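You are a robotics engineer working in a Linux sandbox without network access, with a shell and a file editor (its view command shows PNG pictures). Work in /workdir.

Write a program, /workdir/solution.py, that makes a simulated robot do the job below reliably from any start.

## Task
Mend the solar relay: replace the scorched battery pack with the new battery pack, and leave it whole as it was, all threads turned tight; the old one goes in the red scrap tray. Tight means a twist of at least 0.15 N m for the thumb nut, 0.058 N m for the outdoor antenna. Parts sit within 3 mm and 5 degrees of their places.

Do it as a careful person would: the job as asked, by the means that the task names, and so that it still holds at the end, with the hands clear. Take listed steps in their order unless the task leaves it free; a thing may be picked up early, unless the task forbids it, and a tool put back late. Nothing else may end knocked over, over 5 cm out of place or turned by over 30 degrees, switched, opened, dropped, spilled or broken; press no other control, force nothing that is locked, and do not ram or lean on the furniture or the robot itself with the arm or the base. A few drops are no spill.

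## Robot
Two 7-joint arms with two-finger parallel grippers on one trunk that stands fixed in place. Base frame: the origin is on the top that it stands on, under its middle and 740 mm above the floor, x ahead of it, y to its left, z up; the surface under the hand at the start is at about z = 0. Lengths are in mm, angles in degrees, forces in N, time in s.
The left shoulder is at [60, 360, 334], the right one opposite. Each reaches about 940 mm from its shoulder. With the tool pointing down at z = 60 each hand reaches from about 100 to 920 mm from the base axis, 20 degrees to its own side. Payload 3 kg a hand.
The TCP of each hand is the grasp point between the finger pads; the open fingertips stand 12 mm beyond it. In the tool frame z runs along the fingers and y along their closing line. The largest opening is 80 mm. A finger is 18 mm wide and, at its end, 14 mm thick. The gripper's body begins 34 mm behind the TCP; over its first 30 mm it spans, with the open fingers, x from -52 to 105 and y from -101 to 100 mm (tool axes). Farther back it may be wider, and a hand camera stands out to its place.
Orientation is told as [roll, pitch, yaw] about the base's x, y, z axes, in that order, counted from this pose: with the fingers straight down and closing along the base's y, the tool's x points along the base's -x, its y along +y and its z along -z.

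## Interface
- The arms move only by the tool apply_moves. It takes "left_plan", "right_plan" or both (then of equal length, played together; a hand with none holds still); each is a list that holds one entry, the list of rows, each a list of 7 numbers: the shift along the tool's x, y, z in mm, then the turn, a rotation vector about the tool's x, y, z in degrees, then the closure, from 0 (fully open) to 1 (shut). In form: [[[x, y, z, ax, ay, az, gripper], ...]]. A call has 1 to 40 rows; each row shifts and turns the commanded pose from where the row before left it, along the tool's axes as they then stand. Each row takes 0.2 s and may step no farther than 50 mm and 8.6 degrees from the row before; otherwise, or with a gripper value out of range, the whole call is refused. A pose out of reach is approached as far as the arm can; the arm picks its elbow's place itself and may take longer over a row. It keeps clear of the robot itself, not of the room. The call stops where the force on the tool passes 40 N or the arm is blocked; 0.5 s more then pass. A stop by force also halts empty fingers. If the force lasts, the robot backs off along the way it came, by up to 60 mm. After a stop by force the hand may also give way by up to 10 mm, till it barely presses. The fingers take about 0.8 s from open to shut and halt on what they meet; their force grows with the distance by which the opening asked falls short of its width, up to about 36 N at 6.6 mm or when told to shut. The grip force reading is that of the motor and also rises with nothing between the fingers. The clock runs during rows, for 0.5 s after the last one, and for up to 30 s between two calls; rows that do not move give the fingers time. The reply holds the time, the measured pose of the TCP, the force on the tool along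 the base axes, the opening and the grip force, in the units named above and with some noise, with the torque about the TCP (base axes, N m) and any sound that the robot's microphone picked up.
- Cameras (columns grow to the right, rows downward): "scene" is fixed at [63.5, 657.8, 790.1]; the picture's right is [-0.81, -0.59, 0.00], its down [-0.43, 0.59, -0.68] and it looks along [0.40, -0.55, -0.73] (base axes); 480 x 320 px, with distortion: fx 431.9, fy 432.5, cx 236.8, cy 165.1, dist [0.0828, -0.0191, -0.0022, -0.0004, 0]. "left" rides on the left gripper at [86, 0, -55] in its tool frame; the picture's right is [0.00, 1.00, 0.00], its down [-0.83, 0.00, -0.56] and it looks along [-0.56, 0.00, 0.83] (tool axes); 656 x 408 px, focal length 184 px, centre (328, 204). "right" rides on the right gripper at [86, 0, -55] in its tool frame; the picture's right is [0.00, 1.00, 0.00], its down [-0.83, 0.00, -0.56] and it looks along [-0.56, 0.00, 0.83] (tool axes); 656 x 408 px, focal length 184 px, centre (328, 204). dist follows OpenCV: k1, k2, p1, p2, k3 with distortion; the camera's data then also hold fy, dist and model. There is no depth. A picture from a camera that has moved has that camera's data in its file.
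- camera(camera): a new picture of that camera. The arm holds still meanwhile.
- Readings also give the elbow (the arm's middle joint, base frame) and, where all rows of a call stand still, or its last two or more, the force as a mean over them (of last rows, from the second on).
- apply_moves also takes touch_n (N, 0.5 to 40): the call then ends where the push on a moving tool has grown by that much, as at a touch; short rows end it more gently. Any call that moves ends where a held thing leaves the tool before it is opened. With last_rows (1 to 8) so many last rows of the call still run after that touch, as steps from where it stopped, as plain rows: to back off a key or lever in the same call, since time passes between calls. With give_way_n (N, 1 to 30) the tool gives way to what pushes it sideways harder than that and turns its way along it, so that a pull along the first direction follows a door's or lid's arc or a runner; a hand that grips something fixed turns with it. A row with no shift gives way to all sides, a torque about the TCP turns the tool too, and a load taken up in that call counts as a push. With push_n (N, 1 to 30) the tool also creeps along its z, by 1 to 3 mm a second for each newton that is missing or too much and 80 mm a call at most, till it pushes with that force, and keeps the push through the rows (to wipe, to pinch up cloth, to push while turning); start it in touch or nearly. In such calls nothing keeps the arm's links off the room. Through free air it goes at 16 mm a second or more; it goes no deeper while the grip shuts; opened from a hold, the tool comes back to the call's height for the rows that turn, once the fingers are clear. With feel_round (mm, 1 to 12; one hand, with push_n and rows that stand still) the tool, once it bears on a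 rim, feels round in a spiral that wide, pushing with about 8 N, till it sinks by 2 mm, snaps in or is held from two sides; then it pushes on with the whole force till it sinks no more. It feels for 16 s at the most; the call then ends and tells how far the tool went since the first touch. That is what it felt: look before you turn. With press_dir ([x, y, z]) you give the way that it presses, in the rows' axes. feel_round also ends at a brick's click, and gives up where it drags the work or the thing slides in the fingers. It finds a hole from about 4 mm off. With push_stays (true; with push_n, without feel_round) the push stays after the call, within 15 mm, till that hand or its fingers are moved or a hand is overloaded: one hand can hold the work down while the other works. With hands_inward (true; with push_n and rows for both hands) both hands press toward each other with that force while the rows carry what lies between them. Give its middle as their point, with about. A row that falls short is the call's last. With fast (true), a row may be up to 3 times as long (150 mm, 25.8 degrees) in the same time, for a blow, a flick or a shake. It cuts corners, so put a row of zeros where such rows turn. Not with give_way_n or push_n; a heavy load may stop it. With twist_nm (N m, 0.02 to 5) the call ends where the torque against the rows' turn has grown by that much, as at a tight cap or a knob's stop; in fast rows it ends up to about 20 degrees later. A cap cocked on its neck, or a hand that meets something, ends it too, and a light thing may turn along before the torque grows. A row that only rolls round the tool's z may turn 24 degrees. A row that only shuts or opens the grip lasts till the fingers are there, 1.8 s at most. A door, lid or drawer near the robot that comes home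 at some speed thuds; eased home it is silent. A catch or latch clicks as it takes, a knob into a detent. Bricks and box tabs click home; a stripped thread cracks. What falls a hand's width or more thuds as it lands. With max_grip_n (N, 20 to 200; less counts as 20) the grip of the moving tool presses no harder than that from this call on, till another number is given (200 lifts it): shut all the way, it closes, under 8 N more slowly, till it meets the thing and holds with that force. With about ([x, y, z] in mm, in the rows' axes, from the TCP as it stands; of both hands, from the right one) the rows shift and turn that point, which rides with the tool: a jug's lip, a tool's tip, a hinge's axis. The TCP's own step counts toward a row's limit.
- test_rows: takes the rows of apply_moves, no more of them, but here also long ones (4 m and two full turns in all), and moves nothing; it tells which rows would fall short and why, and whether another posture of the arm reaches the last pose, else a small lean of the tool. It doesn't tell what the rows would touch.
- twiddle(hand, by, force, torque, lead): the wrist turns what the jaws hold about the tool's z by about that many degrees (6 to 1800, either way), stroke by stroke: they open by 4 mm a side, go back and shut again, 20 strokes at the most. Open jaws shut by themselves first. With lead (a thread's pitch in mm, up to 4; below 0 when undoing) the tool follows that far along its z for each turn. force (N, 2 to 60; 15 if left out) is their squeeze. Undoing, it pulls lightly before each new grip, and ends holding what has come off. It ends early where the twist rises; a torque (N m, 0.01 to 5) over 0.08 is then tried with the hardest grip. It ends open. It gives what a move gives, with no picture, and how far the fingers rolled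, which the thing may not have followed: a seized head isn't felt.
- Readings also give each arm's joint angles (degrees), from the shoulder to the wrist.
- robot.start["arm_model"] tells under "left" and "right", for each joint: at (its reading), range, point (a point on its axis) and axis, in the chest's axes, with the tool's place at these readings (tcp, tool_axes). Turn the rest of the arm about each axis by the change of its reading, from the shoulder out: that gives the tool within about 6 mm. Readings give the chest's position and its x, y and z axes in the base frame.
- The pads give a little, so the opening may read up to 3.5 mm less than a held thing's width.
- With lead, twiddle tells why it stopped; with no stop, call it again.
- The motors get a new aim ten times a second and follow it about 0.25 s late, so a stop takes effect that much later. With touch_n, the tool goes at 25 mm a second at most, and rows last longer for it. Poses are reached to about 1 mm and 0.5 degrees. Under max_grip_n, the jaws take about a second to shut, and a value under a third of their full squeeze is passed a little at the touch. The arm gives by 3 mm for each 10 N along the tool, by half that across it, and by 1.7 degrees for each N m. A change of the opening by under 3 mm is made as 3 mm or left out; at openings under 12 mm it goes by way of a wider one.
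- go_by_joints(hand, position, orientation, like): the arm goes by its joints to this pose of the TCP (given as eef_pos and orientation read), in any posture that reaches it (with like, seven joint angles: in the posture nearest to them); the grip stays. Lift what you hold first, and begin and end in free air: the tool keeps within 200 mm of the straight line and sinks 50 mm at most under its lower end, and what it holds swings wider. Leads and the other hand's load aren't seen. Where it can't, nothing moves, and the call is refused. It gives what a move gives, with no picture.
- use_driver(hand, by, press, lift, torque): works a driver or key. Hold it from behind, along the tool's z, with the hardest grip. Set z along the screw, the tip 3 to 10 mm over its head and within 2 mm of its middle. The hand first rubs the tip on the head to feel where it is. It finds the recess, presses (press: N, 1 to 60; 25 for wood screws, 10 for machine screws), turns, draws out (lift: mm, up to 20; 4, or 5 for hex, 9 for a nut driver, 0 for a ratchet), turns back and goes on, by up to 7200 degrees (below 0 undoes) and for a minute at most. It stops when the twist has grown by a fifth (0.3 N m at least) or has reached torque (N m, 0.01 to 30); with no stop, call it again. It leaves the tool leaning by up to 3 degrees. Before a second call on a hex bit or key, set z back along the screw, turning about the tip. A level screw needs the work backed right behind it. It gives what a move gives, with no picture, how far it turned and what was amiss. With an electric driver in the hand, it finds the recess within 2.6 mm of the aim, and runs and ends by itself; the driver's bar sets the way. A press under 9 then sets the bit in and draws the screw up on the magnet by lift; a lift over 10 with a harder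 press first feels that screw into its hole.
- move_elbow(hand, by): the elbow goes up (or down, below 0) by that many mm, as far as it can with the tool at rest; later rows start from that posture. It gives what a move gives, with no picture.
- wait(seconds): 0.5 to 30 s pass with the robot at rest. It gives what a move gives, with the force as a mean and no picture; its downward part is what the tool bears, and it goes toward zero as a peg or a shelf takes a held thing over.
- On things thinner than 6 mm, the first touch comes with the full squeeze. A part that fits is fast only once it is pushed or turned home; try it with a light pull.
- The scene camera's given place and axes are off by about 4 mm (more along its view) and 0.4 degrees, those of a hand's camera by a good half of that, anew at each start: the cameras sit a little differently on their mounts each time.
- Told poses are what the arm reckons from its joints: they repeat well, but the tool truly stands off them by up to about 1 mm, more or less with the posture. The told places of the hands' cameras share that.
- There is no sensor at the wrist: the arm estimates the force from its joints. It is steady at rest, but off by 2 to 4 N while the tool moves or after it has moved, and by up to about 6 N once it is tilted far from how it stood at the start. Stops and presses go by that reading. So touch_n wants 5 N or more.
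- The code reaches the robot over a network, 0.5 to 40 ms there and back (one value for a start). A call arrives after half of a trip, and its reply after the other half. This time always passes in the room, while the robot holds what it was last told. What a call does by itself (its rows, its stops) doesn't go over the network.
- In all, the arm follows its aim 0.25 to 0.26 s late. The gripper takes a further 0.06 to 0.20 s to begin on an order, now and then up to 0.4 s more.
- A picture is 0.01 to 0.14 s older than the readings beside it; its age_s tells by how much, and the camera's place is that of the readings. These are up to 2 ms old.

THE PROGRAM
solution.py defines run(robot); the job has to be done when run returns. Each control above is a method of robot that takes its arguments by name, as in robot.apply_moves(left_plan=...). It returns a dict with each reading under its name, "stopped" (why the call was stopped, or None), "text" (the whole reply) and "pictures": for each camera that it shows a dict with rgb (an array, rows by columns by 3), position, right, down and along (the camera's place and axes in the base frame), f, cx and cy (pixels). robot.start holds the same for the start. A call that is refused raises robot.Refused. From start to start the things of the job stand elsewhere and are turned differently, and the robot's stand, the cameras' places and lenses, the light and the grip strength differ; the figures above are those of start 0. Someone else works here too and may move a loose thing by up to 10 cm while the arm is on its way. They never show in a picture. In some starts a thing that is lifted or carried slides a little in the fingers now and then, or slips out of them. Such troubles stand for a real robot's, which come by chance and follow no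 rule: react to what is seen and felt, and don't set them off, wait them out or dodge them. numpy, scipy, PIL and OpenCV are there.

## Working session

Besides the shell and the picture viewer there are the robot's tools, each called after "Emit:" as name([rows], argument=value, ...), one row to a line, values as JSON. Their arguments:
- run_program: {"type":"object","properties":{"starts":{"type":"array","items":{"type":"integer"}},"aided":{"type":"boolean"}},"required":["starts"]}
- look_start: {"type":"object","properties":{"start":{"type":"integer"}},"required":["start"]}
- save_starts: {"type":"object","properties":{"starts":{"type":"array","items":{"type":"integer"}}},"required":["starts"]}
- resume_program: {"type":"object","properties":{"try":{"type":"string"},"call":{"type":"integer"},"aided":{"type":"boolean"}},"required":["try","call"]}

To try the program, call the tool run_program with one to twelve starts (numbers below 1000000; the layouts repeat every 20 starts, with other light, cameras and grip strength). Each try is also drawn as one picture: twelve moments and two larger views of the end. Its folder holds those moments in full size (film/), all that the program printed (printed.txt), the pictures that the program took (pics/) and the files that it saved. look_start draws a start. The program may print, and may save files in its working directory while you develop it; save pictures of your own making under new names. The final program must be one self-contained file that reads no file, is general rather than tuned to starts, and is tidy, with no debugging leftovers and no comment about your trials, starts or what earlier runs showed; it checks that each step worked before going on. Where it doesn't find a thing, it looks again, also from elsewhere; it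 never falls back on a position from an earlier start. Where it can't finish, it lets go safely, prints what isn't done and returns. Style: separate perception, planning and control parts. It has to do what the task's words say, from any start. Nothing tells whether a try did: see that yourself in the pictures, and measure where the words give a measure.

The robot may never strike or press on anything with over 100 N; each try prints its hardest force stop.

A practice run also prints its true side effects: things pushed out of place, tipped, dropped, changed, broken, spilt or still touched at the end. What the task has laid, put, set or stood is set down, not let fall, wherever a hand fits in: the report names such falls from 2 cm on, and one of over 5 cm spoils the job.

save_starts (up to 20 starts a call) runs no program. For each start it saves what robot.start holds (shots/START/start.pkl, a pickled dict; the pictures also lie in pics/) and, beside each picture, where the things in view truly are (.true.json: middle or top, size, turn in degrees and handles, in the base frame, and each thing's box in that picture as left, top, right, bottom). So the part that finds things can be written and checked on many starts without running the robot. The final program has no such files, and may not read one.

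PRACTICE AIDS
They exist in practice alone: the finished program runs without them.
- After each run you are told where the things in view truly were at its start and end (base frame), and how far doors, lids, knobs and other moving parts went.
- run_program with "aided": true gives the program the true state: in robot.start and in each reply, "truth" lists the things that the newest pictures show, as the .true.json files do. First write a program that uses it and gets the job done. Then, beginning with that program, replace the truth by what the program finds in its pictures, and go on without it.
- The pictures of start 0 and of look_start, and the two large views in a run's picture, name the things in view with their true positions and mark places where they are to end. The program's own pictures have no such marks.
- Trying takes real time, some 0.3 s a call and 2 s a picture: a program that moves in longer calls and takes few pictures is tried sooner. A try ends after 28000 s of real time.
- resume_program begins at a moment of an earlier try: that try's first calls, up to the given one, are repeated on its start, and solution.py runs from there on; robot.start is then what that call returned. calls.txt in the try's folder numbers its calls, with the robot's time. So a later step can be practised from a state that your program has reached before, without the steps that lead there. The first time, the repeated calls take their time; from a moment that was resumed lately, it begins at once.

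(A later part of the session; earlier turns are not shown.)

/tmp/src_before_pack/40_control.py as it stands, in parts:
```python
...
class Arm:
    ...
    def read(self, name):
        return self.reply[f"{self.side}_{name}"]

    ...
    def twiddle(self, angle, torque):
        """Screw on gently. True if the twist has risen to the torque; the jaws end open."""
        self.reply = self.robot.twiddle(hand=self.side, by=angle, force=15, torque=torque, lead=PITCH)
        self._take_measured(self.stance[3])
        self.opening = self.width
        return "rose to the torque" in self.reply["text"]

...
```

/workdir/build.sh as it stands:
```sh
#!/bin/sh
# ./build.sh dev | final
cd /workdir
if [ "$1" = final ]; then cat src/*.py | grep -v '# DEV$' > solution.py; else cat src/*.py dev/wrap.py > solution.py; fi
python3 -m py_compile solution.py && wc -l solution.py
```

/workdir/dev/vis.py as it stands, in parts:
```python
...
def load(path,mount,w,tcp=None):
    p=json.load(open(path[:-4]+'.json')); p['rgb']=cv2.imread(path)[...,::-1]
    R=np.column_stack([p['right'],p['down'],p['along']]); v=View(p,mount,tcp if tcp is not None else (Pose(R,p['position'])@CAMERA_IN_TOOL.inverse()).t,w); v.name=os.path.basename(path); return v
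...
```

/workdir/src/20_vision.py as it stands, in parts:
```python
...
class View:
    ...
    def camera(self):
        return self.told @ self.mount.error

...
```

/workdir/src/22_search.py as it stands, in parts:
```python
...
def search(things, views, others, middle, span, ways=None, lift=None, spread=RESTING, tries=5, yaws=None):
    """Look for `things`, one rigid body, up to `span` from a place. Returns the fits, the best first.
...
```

```bash
cd /workdir && python3 -c "
from PIL import Image
fs=['runs/071_start24605/pics/457_right.png','runs/071_start24605/pics/461_right.png','runs/071_start91338/pics/430_right.png','runs/071_start91338/pics/437_right.png']
s=Image.new('RGB',(1312,816))
for i,f in enumerate(fs): s.paste(Image.open(f),((i%2)*656,(i//2)*408))
s.save('pics/tw4.png')
"; cat runs/072_start24605/printed.txt | cut -c1-600; cat runs/073_start24605/printed.txt | cut -c1-400; cat runs/074_start24605/printed.txt | cut -c1-400 | head -30
```

```text
clock: 684.1 | left_eef_pos: [ [684.1, [364.5, 217.9, 82.6], [0.0, -0.1, 106.7], 31.8, [1.3, 0.8, -1.5], [-0.03, 0.37, 0.02], [73.1, 38.2, -11.7, 103.0, 11.5, 39.9, -51.7]] None ["right joints allow a turn about the tool's z of: [190.0, -190.0]"]
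clock: 729.3 | left_eef_pos: [ [729.3, [363.0, 216.7, 97.2], [0.0, 0.3, 146.2], 80.0, [0.1, 0.9, -0.7], [-0.19, 0.38, 0.11], [47.0, 37.1, 16.6, 103.4, -15.5, 41.8, -74.1]] the force on the tool changed by as much as was asked; the commanded pose is now the measured one ['stopped: the force on the tool changed by as much as was asked; the commanded pose is now the measured one', 'fingers rolled: 232.0', 'strokes: 4']
685.4 82.0 -160.4 T -0.1 F [-0.5, 0.6, 1.5] w 31.8 {} 
686.3 82.2 -164.6 T -0.02 F [0.3, 0.7, 0.7] w 31.8 {} 
687.2 82.2 -164.7 T -0.03 F [0.8, -0.6, 0.7] w 24.4 {} 
688.1 82.1 -166.2 T 0.16 F [-0.8, 1.4, -0.8] w 24.4 {'twist_nm': 0.05} stopped in row 2 (right hand): the torque grew by the amount asked; the commanded pose is now the measured one
690.6 82.0 163.8 T -0.04 F [0.0, 1.3, 1.9] w 24.4 {'twist_nm': 0.05} 
691.5 82.0 161.7 T 0.09 F [-2.3, 1.4, 1.4] w 24.4 {'twist_nm': 0.05} stopped in row 3 (right hand): the torque grew by the amount asked; the commanded pose is now the measured one
696.0 81.8 101.9 T -0.01 F [-1.8, -0.7, -1.6] w 24.4 {'twist_nm': 0.08} 
697.0 81.8 98.5 T 0.1 F [-1.6, 2.1, -0.5] w 24.4 {'twist_nm': 0.08} stopped in row 3 (right hand): the torque grew by the amount asked; the commanded pose is now the measured one
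698.1 81.8 98.5 T 0.08 F [-1.5, 2.3, -0.8] w 24.4 {} 
699.0 81.8 98.5 T 0.1 F [-1.4, 2.5, -0.9] w 32.4 {} 
699.9 81.8 98.5 T 0.11 F [-1.3, 2.6, -0.8] w 24.4 {} 
701.6 81.7 87.9 T -0.01 F [-0.4, 2.0, -0.7] w 24.4 {} 
703.0 81.7 87.9 T -0.02 F [-0.7, 2.2, -0.9] w 32.4 {} 
12:0.05(0.02) 24:0.00(0.04) 36:0.00(0.00) 48:0.03(0.01) 60:-0.01(0.01) 72:0.00(0.01) 84:0.00(0.02) 96:0.05(0.00) 108:0.03(-0.02) 120:0.02(0.04) 132:-0.03(0.14) 144:0.05(0.04) 156:-0.03(-0.01) 168:-0.11(0.14) 180:0.00(0.01) 192:-0.10(0.14) 204:0.02(0.11) 216:0.01(0.03) 228:0.07(0.10) 234:0.18(0.09) 240:0.17(-0.16) 244:0.20(-0.12) 248:0.21(-0.11) 260:0.47(-0.01) 777.6
```

View /workdir/pics/tw4.png

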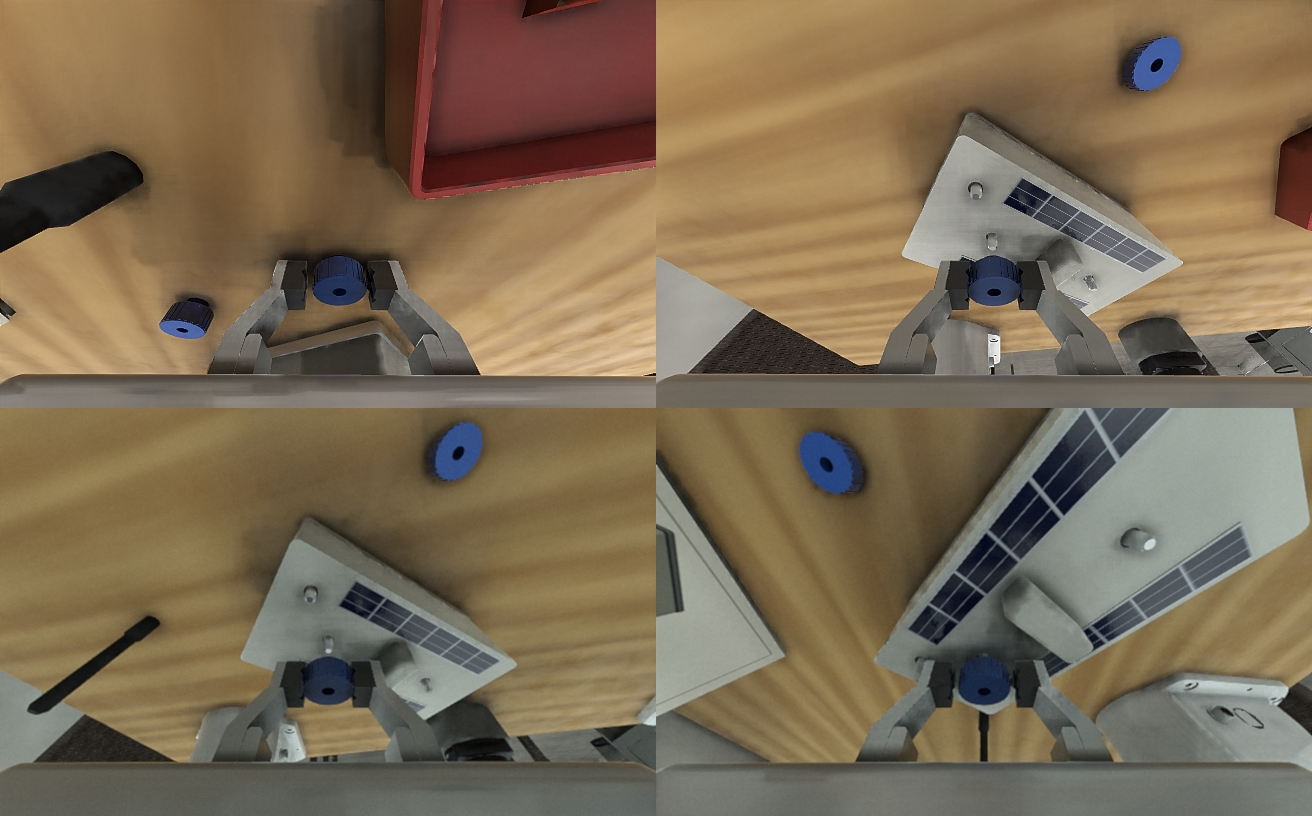

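```bash
cd /workdir && cat > dev/twpics.py <<'E'
import sys,glob,os
from PIL import Image
def around(d,k=0):
    calls=[l.split() for l in open(d+'/calls.txt') if l[0].isdigit()]
    pics=sorted(p for p in glob.glob(d+'/pics/*.png') if not os.path.basename(p).startswith('000_'))
    pics.sort(key=lambda p:int(os.path.basename(p).split('_')[0]))
    n=0;out=[]
    for c in calls:
        if c[-1]=='camera': n+=1
        if c[-1]=='twiddle': out.append((pics[n-1],pics[n]))
    assert n==len(pics),(n,len(pics))
    return out[k]
if __name__=='__main__':
    ds=sys.argv[1:]
    s=Image.new('RGB',(1312,408*len(ds)))
    for i,d in enumerate(ds):
        a=around(d); print(a)
        for j,f in enumerate(a): s.paste(Image.open(f),(j*656,i*408))
    s.save('pics/tw4.png')
E
python3 dev/twpics.py runs/071_start24605 runs/071_start91338 runs/063_start5118
```

```text
('runs/071_start24605/pics/502_right.png', 'runs/071_start24605/pics/508_right.png')
('runs/071_start91338/pics/477_right.png', 'runs/071_start91338/pics/483_right.png')
('runs/063_start5118/pics/450_right.png', 'runs/063_start5118/pics/456_right.png')
```

View /workdir/pics/tw4.png

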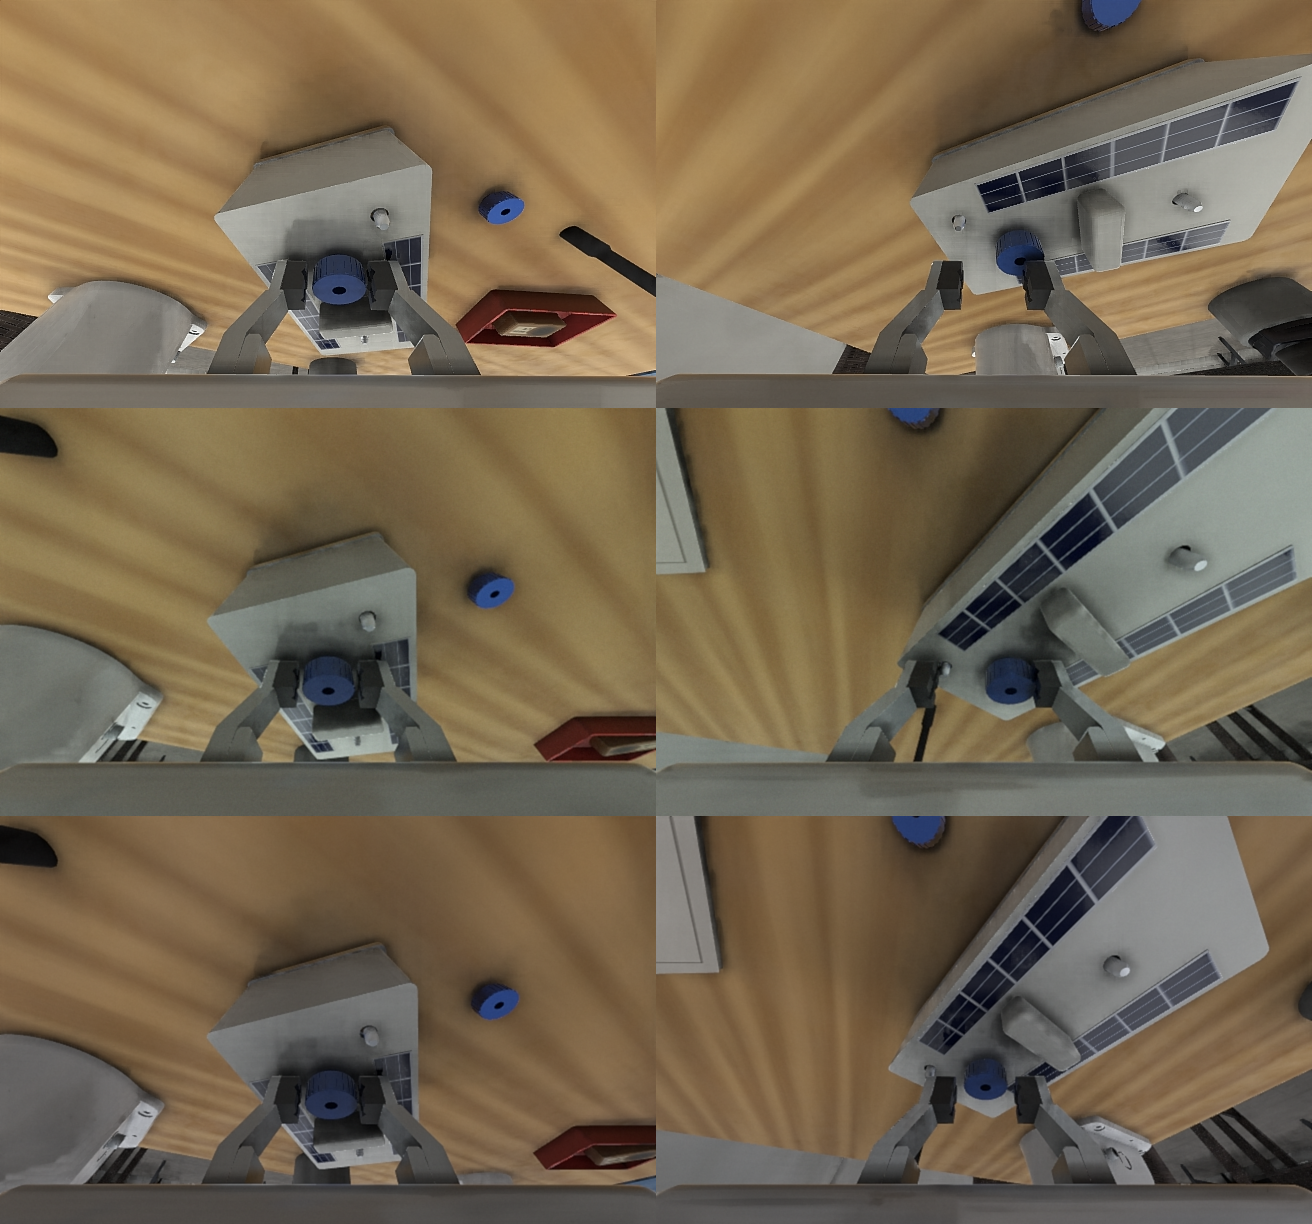

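```bash
cd /workdir && cat dev/wrap.py | head -70; cat runs/075_start24605/printed.txt runs/076_start24605/printed.txt | cut -c1-400; python3 -c "
import json,numpy as np
for f in ['runs/071_start24605/pics/502_right','runs/071_start24605/pics/508_right','runs/071_start91338/pics/477_right','runs/071_start91338/pics/483_right']:
    j=json.load(open(f+'.json')); r=j.get('right'); print(f, j['position'], np.degrees(np.arctan2(r[1],r[0]))-90)
"
cat > solution.py <<'E'
def run(robot):
    def mv(rows,**g): return robot.apply_moves(right_plan=[rows],**g)
    def show(r): print([r[k] for k in ('right_eef_pos','right_orientation','right_grip_width','right_contact_force','right_wrist_torque')], r['stopped'])
    robot.camera(camera='right')
    g=1-39/80
    show(mv([[0,0,0,0,0,0,g]]*3))
    for i in range(5):
        show(mv([[0,0,0,0,0,-5,g]]*2))
        robot.camera(camera='right')
E
```

```text
# ---- development only ----
import pickle as _pk, time as _tm
_LOG = open('log.txt', 'w')
def log(*a):
    print(*[np.round(x, 1).tolist() if isinstance(x, np.ndarray) else round(float(x), 2) if isinstance(x, (float, np.floating)) else x for x in a], file=_LOG); _LOG.flush()
_NAMES = {'relay': 'relay base', 'cover': 'solar cover', 'tray': 'red scrap tray', 'new pack': 'new batt', 'old pack': 'scorched', 'board': 'board', 'sleeve': 'sleeve', 'clamp': 'clamp', 'thumb nut': 'thumb nut', 'antenna': 'antenna'}
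_HALF = {'relay': 38, 'cover': 37.5, 'tray': 12, 'new pack': 10, 'old pack': 10, 'board': 6, 'sleeve': 7, 'clamp': 7.5, 'thumb nut': 8, 'antenna': 48}
def report(tag, name, fit, thing):
    c = fit.pose @ (0, 0, _HALF[name]); out = []
    ts = [t for t in PROXY.truth or [] if _NAMES[name] in t['name'] and 'centre' in t]
    if ts:
        t = min(ts, key=lambda t: np.linalg.norm(c - t['centre']))
        out = ['ERR', c - t['centre'], round(wrap(fit.pose.yaw - t['yaw'], thing.model.period), 1) if thing.model.period else '-', 'tilt', t['tilt']]
    log('  ', tag, name, 'q', fit.quality, 'e', fit.edges, 'n', fit.count, 'moved', fit.pose.t - thing.pose.t, round(fit.move.yaw, 1), 'tilt', round(fit.pose.tilt, 1), *out)
def snapshot(job, view):
    s = job.scene
    PROXY.pics[-1].update(mount=(view.mount.error.R, view.mount.error.t), base=(s.base.pose.R, s.base.pose.t), tray=(s.tray.pose.R, s.tray.pose.t), leaflet=s.leaflet and (s.leaflet.pose.R, s.leaflet.pose.t), parts=[(p.where, p.pose.R, p.pose.t) for p in s.parts])
    _pk.dump(PROXY.pics, open('pics.pkl', 'wb'))
class _Proxy:
    def __init__(s, r):
        s.r = r; s.start = r.start; s.Refused = r.Refused; s.n = 0; s.last = r.start; s.truth = r.start.get('truth', []); s.pics = []
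    def __getattr__(s, name):
        f = getattr(s.r, name)
        def call(**k):
            try: rep = f(**k); s.n += 1
            except s.Refused as e: log('REFUSED', name, str(e)[:300]); raise
            if 'truth' in rep: s.truth = rep['truth']
            if name == 'camera':
                h = k['camera']; p = rep['pictures'][h]
                s.pics.append(dict(n=s.n, side=h, position=list(p['position']), truth=rep.get('truth'), pos=s.last.get(h+'_eef_pos'), ori=s.last.get(h+'_orientation'), w=s.last.get(h+'_grip_width')))
                log(f'#{s.n} pic {len(s.pics) - 1}')
            elif name == 'test_rows':
                log(f'#{s.n} test', '' if 'fall short' not in rep['text'] else rep['text'][:400])
            else:
                s.last = rep
                h = k.get('hand') or ('left' if 'left_plan' in k else 'right' if 'right_plan' in k else getattr(s, 'h', 'right')); s.h = h
                ex = [x[:200].replace("the force on the tool changed by as much as was asked; the commanded pose now lies on the row's line, as far along as the tool got", 'TOUCH') for x in rep['text'].split('\n') if not x.startswith(('clock', 'left_', 'right_', 'chest', 'left joints', 'right joints'))]
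                log(f'#{s.n}', name[:2], h[0], rep['clock'], *rep[h+'_eef_pos'], '|', *rep[h+'_orientation'], 'F', *rep.get(h+'_mean force', rep[h+'_contact_force']), 'T', rep[h+'_wrist_torque'][2], 'w', rep[h+'_grip_width'], 'J', round(rep[h+'_joint angles'][2]), round(rep[h+'_joint angles'][6]), *[f'{a[:5]}={b}' for a, b in k.items() if 'plan' not in a and a != 'hand'], *ex)
            return rep
        return call
import io as _io, base64 as _b64, zlib as _zl
LAST = 99
RESUME = None
class _Pk(_pk.Pickler):
    def persistent_id(s, o):
        if isinstance(o, _Proxy): return 'PROXY'
        if isinstance(o, Model):
            return next((k for k, v in globals().items() if v is o), None)
        if isinstance(o, type) and globals().get(o.__name__) is o: return o.__name__
class _Un(_pk.Unpickler):
    def persistent_load(s, k): return globals()[k]
_bring, _step = Job.bring, [0]
def _brought(job, part, goal, *a):
    if a: log('== make room', part.name); return _bring(job, part, goal, *a)
    _step[0] += 1
    if RESUME and _step[0] < RESUME[0]: return
    if _step[0] > LAST: raise Trouble('enough')
    f = _io.BytesIO()
    for a in job.arms: a.reply = {k: v for k, v in a.reply.items() if k not in ('pictures', 'arm_model', 'truth')}
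    for p in job.scene.parts: p.__dict__.pop('leaning_grips', None)
    _Pk(f).dump(job.__dict__)
    _pk.dump((_step[0], PROXY.n, _b64.b64encode(_zl.compress(f.getvalue()))), open(f'step{_step[0]}.pkl', 'wb'))
    log('=====', _step[0], part.name, goal, 'call', PROXY.n, 't', round(PROXY.last['clock']))
    _bring(job, part, goal)
Job.bring = _brought
_run = run
def run(robot):
    global PROXY
[711.5, [363.8, 216.5, 80.7], [0.2, 0.0, 42.4], 39.2] ['fingers rolled: 216.0', 'strokes: 4', 'stopped: the twist at the wrist rose to the torque asked for']
[712.6, [362.6, 216.5, 79.9], [-0.1, -0.2, 130.9], 38.0] ['fingers rolled: 219.0', 'strokes: 4', 'stopped: the twist at the wrist rose to the torque asked for']
runs/071_start24605/pics/502_right [437.0, 260.3, 136.8] -149.81449996066004
runs/071_start24605/pics/508_right [433.4, 170.6, 151.6] -213.87758840695057
runs/071_start91338/pics/477_right [362.6, 194.2, 136.2] -150.14567674091415
runs/071_start91338/pics/483_right [319.5, 73.1, 137.3] -249.52979611348107
```

Emit:
resume_program(try="runs/071_start24605", call=457)

```text
start 24605: the program ran to its end; ended at 690 s after 12 calls; force stops 0; side effects: none; picture: runs/077_start24605/film.png
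truly, at the start (base frame, mm): relay base middle [333.0, 184.0, 38.0], turned -135.0 degrees; solar cover middle [333.0, 184.0, 47.0], turned -135.0 degrees; new battery pack middle [520.0, 317.0, 10.0], turned 76.0 degrees; thumb nut middle [364.0, 215.0, 75.0], turned -135.0 degrees; thumb nut middle [302.0, 153.0, 75.0], turned -135.0 degrees; outdoor antenna middle [401.0, 215.0, 115.0], turned -135.0 degrees; red scrap tray top [332.0, -108.0, 4.0], turned -65.0 degrees; leaflet middle [629.0, -72.0, 133.0], turned -96.0 degrees; red scrap tray middle [332.0, -108.0, 12.0], turned -65.0 degrees
truly, at the end (base frame, mm): relay base middle [333.0, 185.0, 38.0], turned -135.0 degrees; solar cover middle [333.0, 185.0, 47.0], turned -134.0 degrees; thumb nut middle [364.0, 216.0, 75.0], turned 47.0 degrees; thumb nut middle [428.0, 100.0, 8.0], turned 164.0 degrees; scorched battery pack middle [332.0, -107.0, 14.0], turned -65.0 degrees; red scrap tray top [332.0, -108.0, 4.0], turned -65.0 degrees; red scrap tray middle [332.0, -108.0, 12.0], turned -65.0 degrees; leaflet middle [629.0, -72.0, 133.0], turned -96.0 degrees
[[363.7, 217.6, 82.5], [0.0, -0.1, 107.3], 38.8, [-0.1, 1.0, -1.3], [0.0, 0.24, 0.04]] None
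[[363.7, 217.5, 82.1], [0.0, 0.0, 117.1], 38.8, [0.9, 0.8, -0.9], [-0.22, 0.32, 0.02]] None
[[363.7, 217.5, 82.3], [0.0, 0.1, 127.5], 38.8, [0.3, 0.9, 0.6], [-0.14, 0.23, 0.01]] None
[[364.0, 217.3, 82.3], [0.0, 0.1, 137.3], 38.8, [-0.6, 2.1, -1.6], [-0.21, 0.07, 0.08]] None
[[363.9, 217.4, 82.2], [0.0, 0.2, 147.3], 38.8, [-2.3, 1.1, -1.5], [-0.11, -0.11, 0.02]] None
[[363.7, 218.1, 82.3], [0.0, 0.2, 157.2], 38.8, [-1.4, 1.3, 0.6], [-0.18, 0.21, -0.03]] None
```

```bash
cd /workdir && sed -i 's/0,0,0,0,0,-5,g/0,0,0,0,0,5,g/; s/range(5)/range(6)/' solution.py
```

```text
(no output)
```

Emit:
resume_program(try="runs/071_start24605", call=457)

```text
start 24605: the program ran to its end; ended at 691 s after 14 calls; force stops 0; side effects: none; picture: runs/078_start24605/film.png
truly, at the start (base frame, mm): relay base middle [333.0, 184.0, 38.0], turned -135.0 degrees; solar cover middle [333.0, 184.0, 47.0], turned -135.0 degrees; new battery pack middle [520.0, 317.0, 10.0], turned 76.0 degrees; thumb nut middle [364.0, 215.0, 75.0], turned -135.0 degrees; thumb nut middle [302.0, 153.0, 75.0], turned -135.0 degrees; outdoor antenna middle [401.0, 215.0, 115.0], turned -135.0 degrees; red scrap tray top [332.0, -108.0, 4.0], turned -65.0 degrees; leaflet middle [629.0, -72.0, 133.0], turned -96.0 degrees; red scrap tray middle [332.0, -108.0, 12.0], turned -65.0 degrees
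truly, at the end (base frame, mm): relay base middle [334.0, 184.0, 38.0], turned -135.0 degrees; solar cover middle [334.0, 185.0, 47.0], turned -135.0 degrees; thumb nut middle [365.0, 215.0, 75.0], turned 46.0 degrees; thumb nut middle [428.0, 100.0, 8.0], turned 164.0 degrees; outdoor antenna middle [444.0, 3.0, 48.0], turned 32.0 degrees; scorched battery pack middle [332.0, -107.0, 14.0], turned -65.0 degrees; red scrap tray top [332.0, -108.0, 4.0], turned -65.0 degrees; red scrap tray middle [332.0, -108.0, 12.0], turned -65.0 degrees; leaflet middle [629.0, -72.0, 133.0], turned -96.0 degrees
[[363.7, 217.6, 82.5], [0.0, -0.1, 107.3], 38.8, [-0.2, 1.1, -1.3], [0.0, 0.24, 0.05]] None
[[363.8, 217.5, 82.0], [0.0, -0.2, 97.2], 38.8, [0.7, 0.5, -1.0], [-0.21, 0.29, 0.03]] None
[[363.8, 217.6, 82.7], [0.0, -0.3, 87.1], 38.8, [0.3, 1.4, 0.2], [-0.22, 0.24, 0.03]] None
[[364.0, 217.7, 82.9], [0.0, -0.4, 77.5], 38.8, [-1.1, 3.0, -1.1], [-0.23, 0.04, 0.12]] None
[[364.5, 217.6, 81.8], [-0.1, 0.1, 67.1], 38.8, [-2.0, 1.2, -1.5], [-0.14, -0.06, 0.06]] None
[[364.2, 217.5, 82.1], [-0.1, 0.1, 57.2], 38.8, [-1.2, 1.4, 1.1], [-0.2, 0.25, -0.05]] None
[[364.0, 217.6, 82.3], [0.0, 0.0, 47.5], 38.8, [-0.1, 0.6, 0.4], [0.01, 0.27, -0.04]] None
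```

```bash
cd /workdir && cat > solution.py <<'E'
def run(robot):
    def mv(rows,**g): return robot.apply_moves(right_plan=[rows],**g)
    def show(r): print([r[k] for k in ('clock','right_eef_pos','right_orientation','right_grip_width')], [l[:70] for l in r['text'].split('\n') if not l.startswith(('clock','left','right','chest'))])
    show(mv([[0,0,-60,0,0,0,0.6]][:0]+[[0,0,0,0,0,21.7,0.6]]*4))
    for by in (20,50,70):
        show(robot.twiddle(hand='right',by=by,force=15,torque=0.18,lead=1.0))
    show(robot.twiddle(hand='right',by=700,force=15,torque=0.18,lead=1.0))
    robot.camera(camera='right')
E
grep -h " tw " runs/06[0-8]*/log.txt | cut -c1-260 | head -24
```

```text
#519 tw r 808.3 382.6 206.3 81.9 | 0.1 0.1 110.2 F -2.5 -0.25 0.7 T 0.01 w 38.0 J 20 -38 by=700 force=15 torqu=0.18 lead=1.0 fingers rolled: 225.0 strokes: 4 stopped: the twist at the wrist rose to the torque asked for
#577 tw r 925.5 391.4 118.7 81.3 | 0.0 0.3 93.9 F -1.56 0.28 -1.59 T 0.04 w 39.1 J 12 -31 by=700 force=15 torqu=0.18 lead=1.0 fingers rolled: 246.0 strokes: 4 stopped: the twist at the wrist rose to the torque asked for
#714 tw r 1141.4 411.2 233.2 138.2 | -0.1 0.2 107.3 F -0.54 1.27 -0.38 T 0.07 w 17.9 J 15 -40 by=700 force=15 torqu=0.088 lead=1.0 fingers rolled: 226.0 strokes: 4 stopped: the twist at the wrist rose to the torque asked for
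#416 tw r 652.7 245.7 149.8 84.1 | 0.1 0.0 100.3 F -1.38 0.72 -0.19 T 0.04 w 38.8 J 12 -24 by=700 force=15 torqu=0.18 lead=1.0 fingers rolled: 234.0 strokes: 4 stopped: the twist at the wrist rose to the torque asked for
#474 tw r 771.6 212.5 67.2 80.5 | 0.0 0.1 94.4 F 0.45 1.61 0.89 T -0.09 w 39.1 J 6 -21 by=700 force=15 torqu=0.18 lead=1.0 fingers rolled: 235.0 strokes: 4 stopped: the twist at the wrist rose to the torque asked for
#523 tw r 863.5 283.8 161.1 137.8 | 0.0 0.2 106.7 F -0.08 1.12 -0.65 T -0.02 w 17.7 J 17 -33 by=700 force=15 torqu=0.088 lead=1.0 fingers rolled: 225.0 strokes: 4 stopped: the twist at the wrist rose to the torque asked for
#425 tw r 672.8 307.3 87.2 82.5 | 0.1 0.2 118.1 F 1.06 -0.56 -0.02 T -0.23 w 38.2 J 14 -48 by=700 force=15 torqu=0.18 lead=1.0 fingers rolled: 209.0 strokes: 4 stopped: the twist at the wrist rose to the torque asked for
#483 tw r 792.6 250.0 20.4 80.9 | 0.0 0.1 116.9 F -1.16 -0.35 1.18 T -0.18 w 38.1 J -3 -55 by=700 force=15 torqu=0.18 lead=1.0 fingers rolled: 218.0 strokes: 4 stopped: the twist at the wrist rose to the torque asked for
#525 tw r 876.1 344.4 90.6 137.6 | -0.2 0.0 110.4 F 0.17 1.76 -0.48 T 0.0 w 17.7 J -2 -53 by=700 force=15 torqu=0.088 lead=1.0 fingers rolled: 209.0 strokes: 4 stopped: the twist at the wrist rose to the torque asked for
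#438 tw r 672.7 169.6 169.8 82.0 | 0.0 0.1 131.3 F -0.39 0.61 -1.23 T -0.06 w 38.0 J 24 -38 by=700 force=15 torqu=0.18 lead=1.0 fingers rolled: 224.0 strokes: 4 stopped: the twist at the wrist rose to the torque asked for
#501 tw r 800.0 199.6 87.5 81.5 | 0.0 0.2 122.2 F 1.32 -1.15 0.59 T 0.04 w 38.4 J 12 -43 by=700 force=15 torqu=0.18 lead=1.0 fingers rolled: 235.0 strokes: 4 stopped: the twist at the wrist rose to the torque asked for
#561 tw r 903.1 184.2 203.7 137.9 | -0.3 0.2 126.8 F 0.66 -1.39 0.37 T 0.14 w 17.6 J 23 -39 by=700 force=15 torqu=0.088 lead=1.0 fingers rolled: 222.0 strokes: 4 stopped: the twist at the wrist rose to the torque asked for
#408 tw r 652.6 198.4 106.1 81.8 | 0.0 -0.2 129.6 F 0.37 2.3 1.19 T -0.03 w 38.2 J 14 -49 by=700 force=15 torqu=0.18 lead=1.0 fingers rolled: 209.0 strokes: 4 stopped: the twist at the wrist rose to the torque asked for
#466 tw r 772.0 154.5 29.4 80.8 | 0.0 0.1 124.3 F -0.12 1.98 1.44 T 0.05 w 38.2 J 24 -38 by=700 force=15 torqu=0.18 lead=1.0 fingers rolled: 230.0 strokes: 4 stopped: the twist at the wrist rose to the torque asked for
#508 tw r 854.0 234.6 115.1 137.6 | -0.1 -0.2 123.9 F -0.54 1.77 1.23 T -0.03 w 17.6 J 34 -44 by=700 force=15 torqu=0.088 lead=1.0 fingers rolled: 221.0 strokes: 4 stopped: the twist at the wrist rose to the torque asked for
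#426 tw r 669.4 355.4 100.6 81.6 | 0.0 -0.4 88.1 F 1.08 2.24 -1.91 T 0.05 w 38.2 J -7 -35 by=700 force=15 torqu=0.18 lead=1.0 fingers rolled: 230.0 strokes: 4 stopped: the twist at the wrist rose to the torque asked for
#487 tw r 788.2 318.3 21.2 81.8 | 0.0 -0.2 100.5 F 0.17 0.72 -0.47 T 0.01 w 38.2 J -2 -46 by=700 force=15 torqu=0.18 lead=1.0 fingers rolled: 218.0 strokes: 4 stopped: the twist at the wrist rose to the torque asked for
#529 tw r 875.1 391.8 113.0 138.0 | -0.1 0.2 93.8 F -0.59 -0.22 -0.48 T 0.17 w 17.7 J 2 -38 by=700 force=15 torqu=0.088 lead=1.0 fingers rolled: 216.0 strokes: 4 stopped: the twist at the wrist rose to the torque asked for
#485 tw r 773.0 382.0 208.9 81.1 | 0.0 -0.3 109.0 F -0.73 0.82 2.06 T -0.01 w 38.1 J 20 -37 by=700 force=15 torqu=0.18 lead=1.0 fingers rolled: 225.0 strokes: 4 stopped: the twist at the wrist rose to the torque asked for
#543 tw r 899.6 390.0 120.6 82.1 | 0.0 -0.1 101.8 F 0.62 -0.62 0.67 T -0.06 w 38.4 J 14 -38 by=700 force=15 torqu=0.18 lead=1.0 fingers rolled: 235.0 strokes: 5 stopped: the twist at the wrist rose to the torque asked for
#579 tw r 945.7 392.0 119.8 81.0 | 0.0 0.1 85.2 F 0.33 1.19 1.7 T -0.11 w 39.0 J 12 -22 by=700 force=15 torqu=0.18 lead=1.0 fingers rolled: 2.0 strokes: 2 stopped: the twist at the wrist rose to the torque asked for
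#621 tw r 1029.2 407.1 235.6 138.0 | 0.0 -0.5 101.2 F 0.32 1.56 2.24 T 0.0 w 17.6 J 18 -33 by=700 force=15 torqu=0.088 lead=1.0 fingers rolled: 225.0 strokes: 4 stopped: the twist at the wrist rose to the torque asked for
#428 tw r 688.1 299.7 92.8 81.3 | 0.1 0.1 107.8 F -1.06 -1.81 1.19 T 0.22 w 38.0 J 13 -38 by=700 force=15 torqu=0.18 lead=1.0 fingers rolled: 234.0 strokes: 4 stopped: the twist at the wrist rose to the torque asked for
#493 tw r 813.5 256.1 14.9 80.9 | 0.0 0.5 113.0 F -0.68 -1.5 0.19 T 0.1 w 38.0 J -4 -52 by=700 force=15 torqu=0.18 lead=1.0 fingers rolled: 219.0 strokes: 4 stopped: the twist at the wrist rose to the torque asked for
```

Emit:
resume_program(try="runs/071_start24605", call=457)

```text
start 24605: the program ran to its end; ended at 735 s after 6 calls; force stops 0; side effects: none; picture: runs/079_start24605/film.png
truly, at the start (base frame, mm): relay base middle [333.0, 184.0, 38.0], turned -135.0 degrees; solar cover middle [333.0, 184.0, 47.0], turned -135.0 degrees; new battery pack middle [520.0, 317.0, 10.0], turned 76.0 degrees; thumb nut middle [364.0, 215.0, 75.0], turned -135.0 degrees; thumb nut middle [302.0, 153.0, 75.0], turned -135.0 degrees; outdoor antenna middle [401.0, 215.0, 115.0], turned -135.0 degrees; red scrap tray top [332.0, -108.0, 4.0], turned -65.0 degrees; leaflet middle [629.0, -72.0, 133.0], turned -96.0 degrees; red scrap tray middle [332.0, -108.0, 12.0], turned -65.0 degrees
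truly, at the end (base frame, mm): relay base middle [336.0, 185.0, 38.0], turned -135.0 degrees; solar cover middle [336.0, 186.0, 47.0], turned -134.0 degrees; thumb nut middle [367.0, 217.0, 75.0], turned -180.0 degrees; thumb nut middle [428.0, 100.0, 8.0], turned 164.0 degrees; outdoor antenna middle [444.0, 3.0, 48.0], turned 32.0 degrees; scorched battery pack middle [332.0, -107.0, 14.0], turned -65.0 degrees; red scrap tray top [332.0, -108.0, 4.0], turned -65.0 degrees; red scrap tray middle [332.0, -108.0, 12.0], turned -65.0 degrees; leaflet middle [629.0, -72.0, 133.0], turned -96.0 degrees
[685.4, [364.3, 217.5, 82.2], [0.0, -0.2, 20.1], 31.8] []
[690.2, [363.8, 217.8, 82.0], [0.0, -0.2, 0.5], 38.8] ['fingers rolled: 20.0', 'strokes: 1']
[696.5, [364.0, 217.3, 82.2], [0.1, 0.1, -49.5], 38.8] ['fingers rolled: 50.0', 'strokes: 1']
[710.5, [364.4, 217.1, 82.4], [0.0, 0.0, -59.5], 38.6] ['fingers rolled: 70.0', 'strokes: 2']
[735.4, [365.5, 215.1, 82.1], [-0.2, -0.2, 76.1], 39.2] ['fingers rolled: 101.0', 'strokes: 3', 'stopped: the twist at the wrist rose to the torque asked for']
```

```bash
cd /workdir && tail -3 runs/076_start24605/solution.py; cat > solution.py <<'E'
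def run(robot):
    def mv(rows,**g): return robot.apply_moves(right_plan=[rows],**g)
    def show(r): print([r[k] for k in ('clock','right_eef_pos','right_orientation','right_grip_width')], [l[:70] for l in r['text'].split('\n') if not l.startswith(('clock','left','right','chest'))]); return r
    r=show(mv([[0,0,0,0,0,15,0.6]]*4))
    for by in (-700,65,100,130,200,260):
        r=show(robot.twiddle(hand='right',by=by,force=15,torque=0.18,lead=1.0 if by>0 else -1.0))
        d=r['right_orientation'][2]-47
        mv([[0,0,0,0,0,0,0.6]]+[[0,0,0,0,0,d/8,0.6]]*8)
E
```

```text
    show(robot.twiddle(hand='right',by=700,force=15,torque=0.18,lead=1.0))
    robot.camera(camera='right')
OFF,DZ,BACK=2,1.5,80
```

Emit:
resume_program(try="runs/071_start24605", call=457)

```text
start 24605: the program crashed; ended at 736 s after 3 calls; force stops 0; side effects: none; picture: runs/080_start24605/film.png
truly, at the start (base frame, mm): relay base middle [333.0, 184.0, 38.0], turned -135.0 degrees; solar cover middle [333.0, 184.0, 47.0], turned -135.0 degrees; new battery pack middle [520.0, 317.0, 10.0], turned 76.0 degrees; thumb nut middle [364.0, 215.0, 75.0], turned -135.0 degrees; thumb nut middle [302.0, 153.0, 75.0], turned -135.0 degrees; outdoor antenna middle [401.0, 215.0, 115.0], turned -135.0 degrees; red scrap tray top [332.0, -108.0, 4.0], turned -65.0 degrees; leaflet middle [629.0, -72.0, 133.0], turned -96.0 degrees; red scrap tray middle [332.0, -108.0, 12.0], turned -65.0 degrees
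truly, at the end (base frame, mm): relay base middle [333.0, 185.0, 38.0], turned -135.0 degrees; solar cover middle [334.0, 185.0, 47.0], turned -135.0 degrees; thumb nut middle [364.0, 216.0, 77.0], turned 25.0 degrees; thumb nut middle [428.0, 100.0, 8.0], turned 164.0 degrees; outdoor antenna middle [444.0, 3.0, 48.0], turned 32.0 degrees; scorched battery pack middle [332.0, -107.0, 14.0], turned -65.0 degrees; red scrap tray top [332.0, -108.0, 4.0], turned -65.0 degrees; red scrap tray middle [332.0, -108.0, 12.0], turned -65.0 degrees; leaflet middle [629.0, -72.0, 133.0], turned -96.0 degrees
[685.4, [363.4, 217.5, 82.8], [-0.1, -0.1, 47.0], 31.8] []
[736.2, [364.0, 216.6, 85.0], [0.5, 0.2, -152.6], 38.8] ['fingers rolled: -700.0', 'strokes: 5']
Traceback (most recent call last):
  File "solution.py", line 8, in run
    mv([[0,0,0,0,0,0,0.6]]+[[0,0,0,0,0,d/8,0.6]]*8)
    ~~^^^^^^^^^^^^^^^^^^^^^^^^^^^^^^^^^^^^^^^^^^^^^
  File "solution.py", line 2, in mv
    def mv(rows,**g): return robot.apply_moves(right_plan=[rows],**g)
                             ~~~~~~~~~~~~~~~~~^^^^^^^^^^^^^^^^^^^^^^^
Refused: row 2 steps farther than a row can; nothing moved
```

```bash
cd /workdir && cat > solution.py <<'E'
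def run(robot):
    def mv(rows,**g): return robot.apply_moves(right_plan=[rows],**g)
    def show(r): print([r[k] for k in ('clock','right_eef_pos','right_orientation','right_grip_width')], r['right_joint angles'][6], [l[:70] for l in r['text'].split('\n') if not l.startswith(('clock','left','right','chest'))]); return r
    d=160.4
    for by in (65,100,130,200,260):
        show(mv([[0,0,0,0,0,0,0.6]]+[[0,0,0,0,0,d/12,0.6]]*12))
        r=show(robot.twiddle(hand='right',by=by,force=15,torque=0.18,lead=1.0))
        d=(r['right_orientation'][2]-47+180)%360-180
E
```

```text
(no output)
```

Emit:
resume_program(try="runs/080_start24605", call=459)

```text
start 24605: the program ran to its end; ended at 820 s after 10 calls; force stops 0; side effects: none; picture: runs/081_start24605/film.png
truly, at the start (base frame, mm): relay base middle [333.0, 184.0, 38.0], turned -135.0 degrees; solar cover middle [333.0, 184.0, 47.0], turned -135.0 degrees; new battery pack middle [520.0, 317.0, 10.0], turned 76.0 degrees; thumb nut middle [364.0, 215.0, 75.0], turned -135.0 degrees; thumb nut middle [302.0, 153.0, 75.0], turned -135.0 degrees; outdoor antenna middle [401.0, 215.0, 115.0], turned -135.0 degrees; red scrap tray top [332.0, -108.0, 4.0], turned -65.0 degrees; leaflet middle [629.0, -72.0, 133.0], turned -96.0 degrees; red scrap tray middle [332.0, -108.0, 12.0], turned -65.0 degrees
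truly, at the end (base frame, mm): relay base middle [334.0, 185.0, 38.0], turned -135.0 degrees; solar cover middle [335.0, 185.0, 47.0], turned -134.0 degrees; thumb nut middle [365.0, 216.0, 75.0], turned -11.0 degrees; outdoor antenna middle [444.0, 3.0, 48.0], turned 32.0 degrees; scorched battery pack middle [332.0, -107.0, 14.0], turned -65.0 degrees; red scrap tray top [332.0, -108.0, 4.0], turned -65.0 degrees; red scrap tray middle [332.0, -108.0, 12.0], turned -65.0 degrees; leaflet middle [629.0, -72.0, 133.0], turned -96.0 degrees
[739.5, [363.3, 216.7, 85.1], [-0.3, 0.0, 46.8], 31.6] 16.2 []
[746.6, [363.5, 216.5, 84.8], [-0.3, -0.4, -17.7], 38.4] 76.7 ['fingers rolled: 65.0', 'strokes: 2']
[749.9, [363.4, 216.5, 85.4], [-0.4, -0.2, 46.8], 32.4] 19.7 []
[757.6, [363.5, 216.7, 85.1], [-0.1, -0.5, -53.1], 38.6] 110.5 ['fingers rolled: 100.0', 'strokes: 2']
[761.0, [363.6, 216.6, 84.5], [-0.7, -0.1, 47.0], 31.6] 22.2 []
[777.0, [363.9, 216.5, 83.8], [-0.5, 0.1, 36.8], 38.6] 31.4 ['fingers rolled: 130.0', 'strokes: 3']
[780.3, [363.5, 216.7, 83.5], [-0.6, 0.1, 47.0], 31.6] 22.5 []
[798.4, [364.7, 216.5, 82.8], [-0.5, -0.1, 26.8], 38.0] 40.6 ['fingers rolled: 200.0', 'strokes: 3']
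[801.7, [364.8, 215.6, 83.2], [-0.6, -0.2, 47.2], 32.0] 22.7 []
[819.8, [364.7, 217.0, 82.2], [-0.4, -0.5, -33.3], 38.4] 93.9 ['fingers rolled: 260.0', 'strokes: 3']
```

```bash
cd /workdir && python3 - <<'E'
import glob,re,collections
rows=[]
for f in sorted(glob.glob('runs/0[4-6]*/log.txt')):
    for l in open(f):
        m=re.search(r' tw .*torqu=([\d.]+).*rolled: ([-\d.]+) strokes: (\d+)(.*)',l)
        if m: rows.append((f,float(m[1]),float(m[2]),int(m[3]),m[4].strip()[:50]))
print(len(rows))
print(sorted(collections.Counter((r[1],int(r[2]//20*20)) for r in rows).items()))
for r in rows:
    if 'rose to the torque' not in r[4] and 'twist at the wrist rose' not in r[4] or r[2]>300 or 20<r[2]<180: print(r)
E
cat dev/resume.py; cat dev/ev.sh
```

```text
288
[((0.088, 0), 1), ((0.088, 200), 35), ((0.088, 220), 47), ((0.088, 260), 2), ((0.088, 280), 5), ((0.088, 300), 2), ((0.18, 0), 12), ((0.18, 40), 1), ((0.18, 180), 1), ((0.18, 200), 78), ((0.18, 220), 91), ((0.18, 240), 11), ((0.18, 300), 1), ((0.18, 580), 1)]
('runs/045_start410/log.txt', 0.18, 595.0, 6, 'stopped: it turns too hard, or the strokes slip, a')
('runs/045_start410/log.txt', 0.18, 253.0, 7, 'stopped: it turns too hard, or the strokes slip, a')
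('runs/045_start410/log.txt', 0.18, 0.0, 0, 'stopped: the jaws are shut, and hold nothing')
('runs/045_start410/log.txt', 0.18, 0.0, 0, 'stopped: the jaws are shut, and hold nothing')
('runs/045_start410/log.txt', 0.18, 0.0, 0, 'stopped: the jaws are shut, and hold nothing')
('runs/045_start410/log.txt', 0.18, 0.0, 0, 'stopped: the jaws are shut, and hold nothing')
('runs/045_start410/log.txt', 0.18, 0.0, 0, 'stopped: the jaws are shut, and hold nothing')
('runs/049_start2101/log.txt', 0.088, 302.0, 4, 'stopped: the twist at the wrist rose to the torque')
('runs/053_start3111/log.txt', 0.088, 302.0, 4, 'stopped: the twist at the wrist rose to the torque')
('runs/063_start5118/log.txt', 0.18, 180.0, 2, '')
('runs/063_start5118/log.txt', 0.18, 48.0, 2, 'stopped: the twist at the wrist rose to the torque')
('runs/068_start460/log.txt', 0.18, 312.0, 4, 'stopped: the twist at the wrist rose to the torque')
import sys,pickle,subprocess
r=pickle.load(open(f'{sys.argv[1]}/step{sys.argv[2]}.pkl','rb'))
subprocess.run(['./build.sh','dev']); s=open('solution.py').read().replace('RESUME = None',f'RESUME = {r!r}'); open('solution.py','w').write(s); print('call',r[1])
#!/bin/sh
# notable events of a run
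for d in "$@"; do echo "--- $d"; awk '/^=====/{s=$0;p=0} /RETRY|LOST|BLOCKED|TROUBLE|NOT SEATED|locate|settled (astray|studs)|refused|pick (blocked|missed)|make room|REFUSED|  twist |felt|  weak [^h]|Traceback|thud|crack/{if(!p){print s;p=1};print substr($0,1,170)}' $d/log.txt | uniq | head -${N:-24}; done
```

```bash
cd /workdir && python3 - <<'E'
import glob,re,collections,numpy as np
q=[]
for f in sorted(glob.glob('runs/06*/log.txt')):
    for l in open(f):
        m=re.search(r'thread (\w+).* q ([\d.]+) e ([\d.]+)',l)
        if m: q.append((m[1],float(m[2]),float(m[3])))
for n in ('thumb','antenna'):
    a=np.array([x[1:] for x in q if x[0]==n]); print(n,len(a),np.percentile(a,[0,1,5,50],axis=0).round(2).tolist())
for f in sorted(glob.glob('runs/0[4-6]*/log.txt')):
    t=open(f).read()
    for s in t.split('=====')[1:]:
        if s.count('BLOCKED')>1: print(f,s[:30].split('\n')[0],s.count('BLOCKED'),'TROUBLE' in t)
E
grep -h "flat " runs/06[0-8]*/log.txt | awk '{for(i=1;i<=NF;i++) if($i=="tilt"){print $(i+1);break}}' | sort -n | uniq -c
```

```text
thumb 198 [[0.06, 0.13], [0.58, 0.62], [0.62, 0.68], [0.76, 0.81]]
antenna 89 [[0.74, 0.8], [0.75, 0.82], [0.77, 0.85], [0.86, 0.91]]
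     10 0.0
     54 0.1
     44 0.2
     20 0.3
      9 0.4
      2 0.5
      1 0.6
      1 0.8
```

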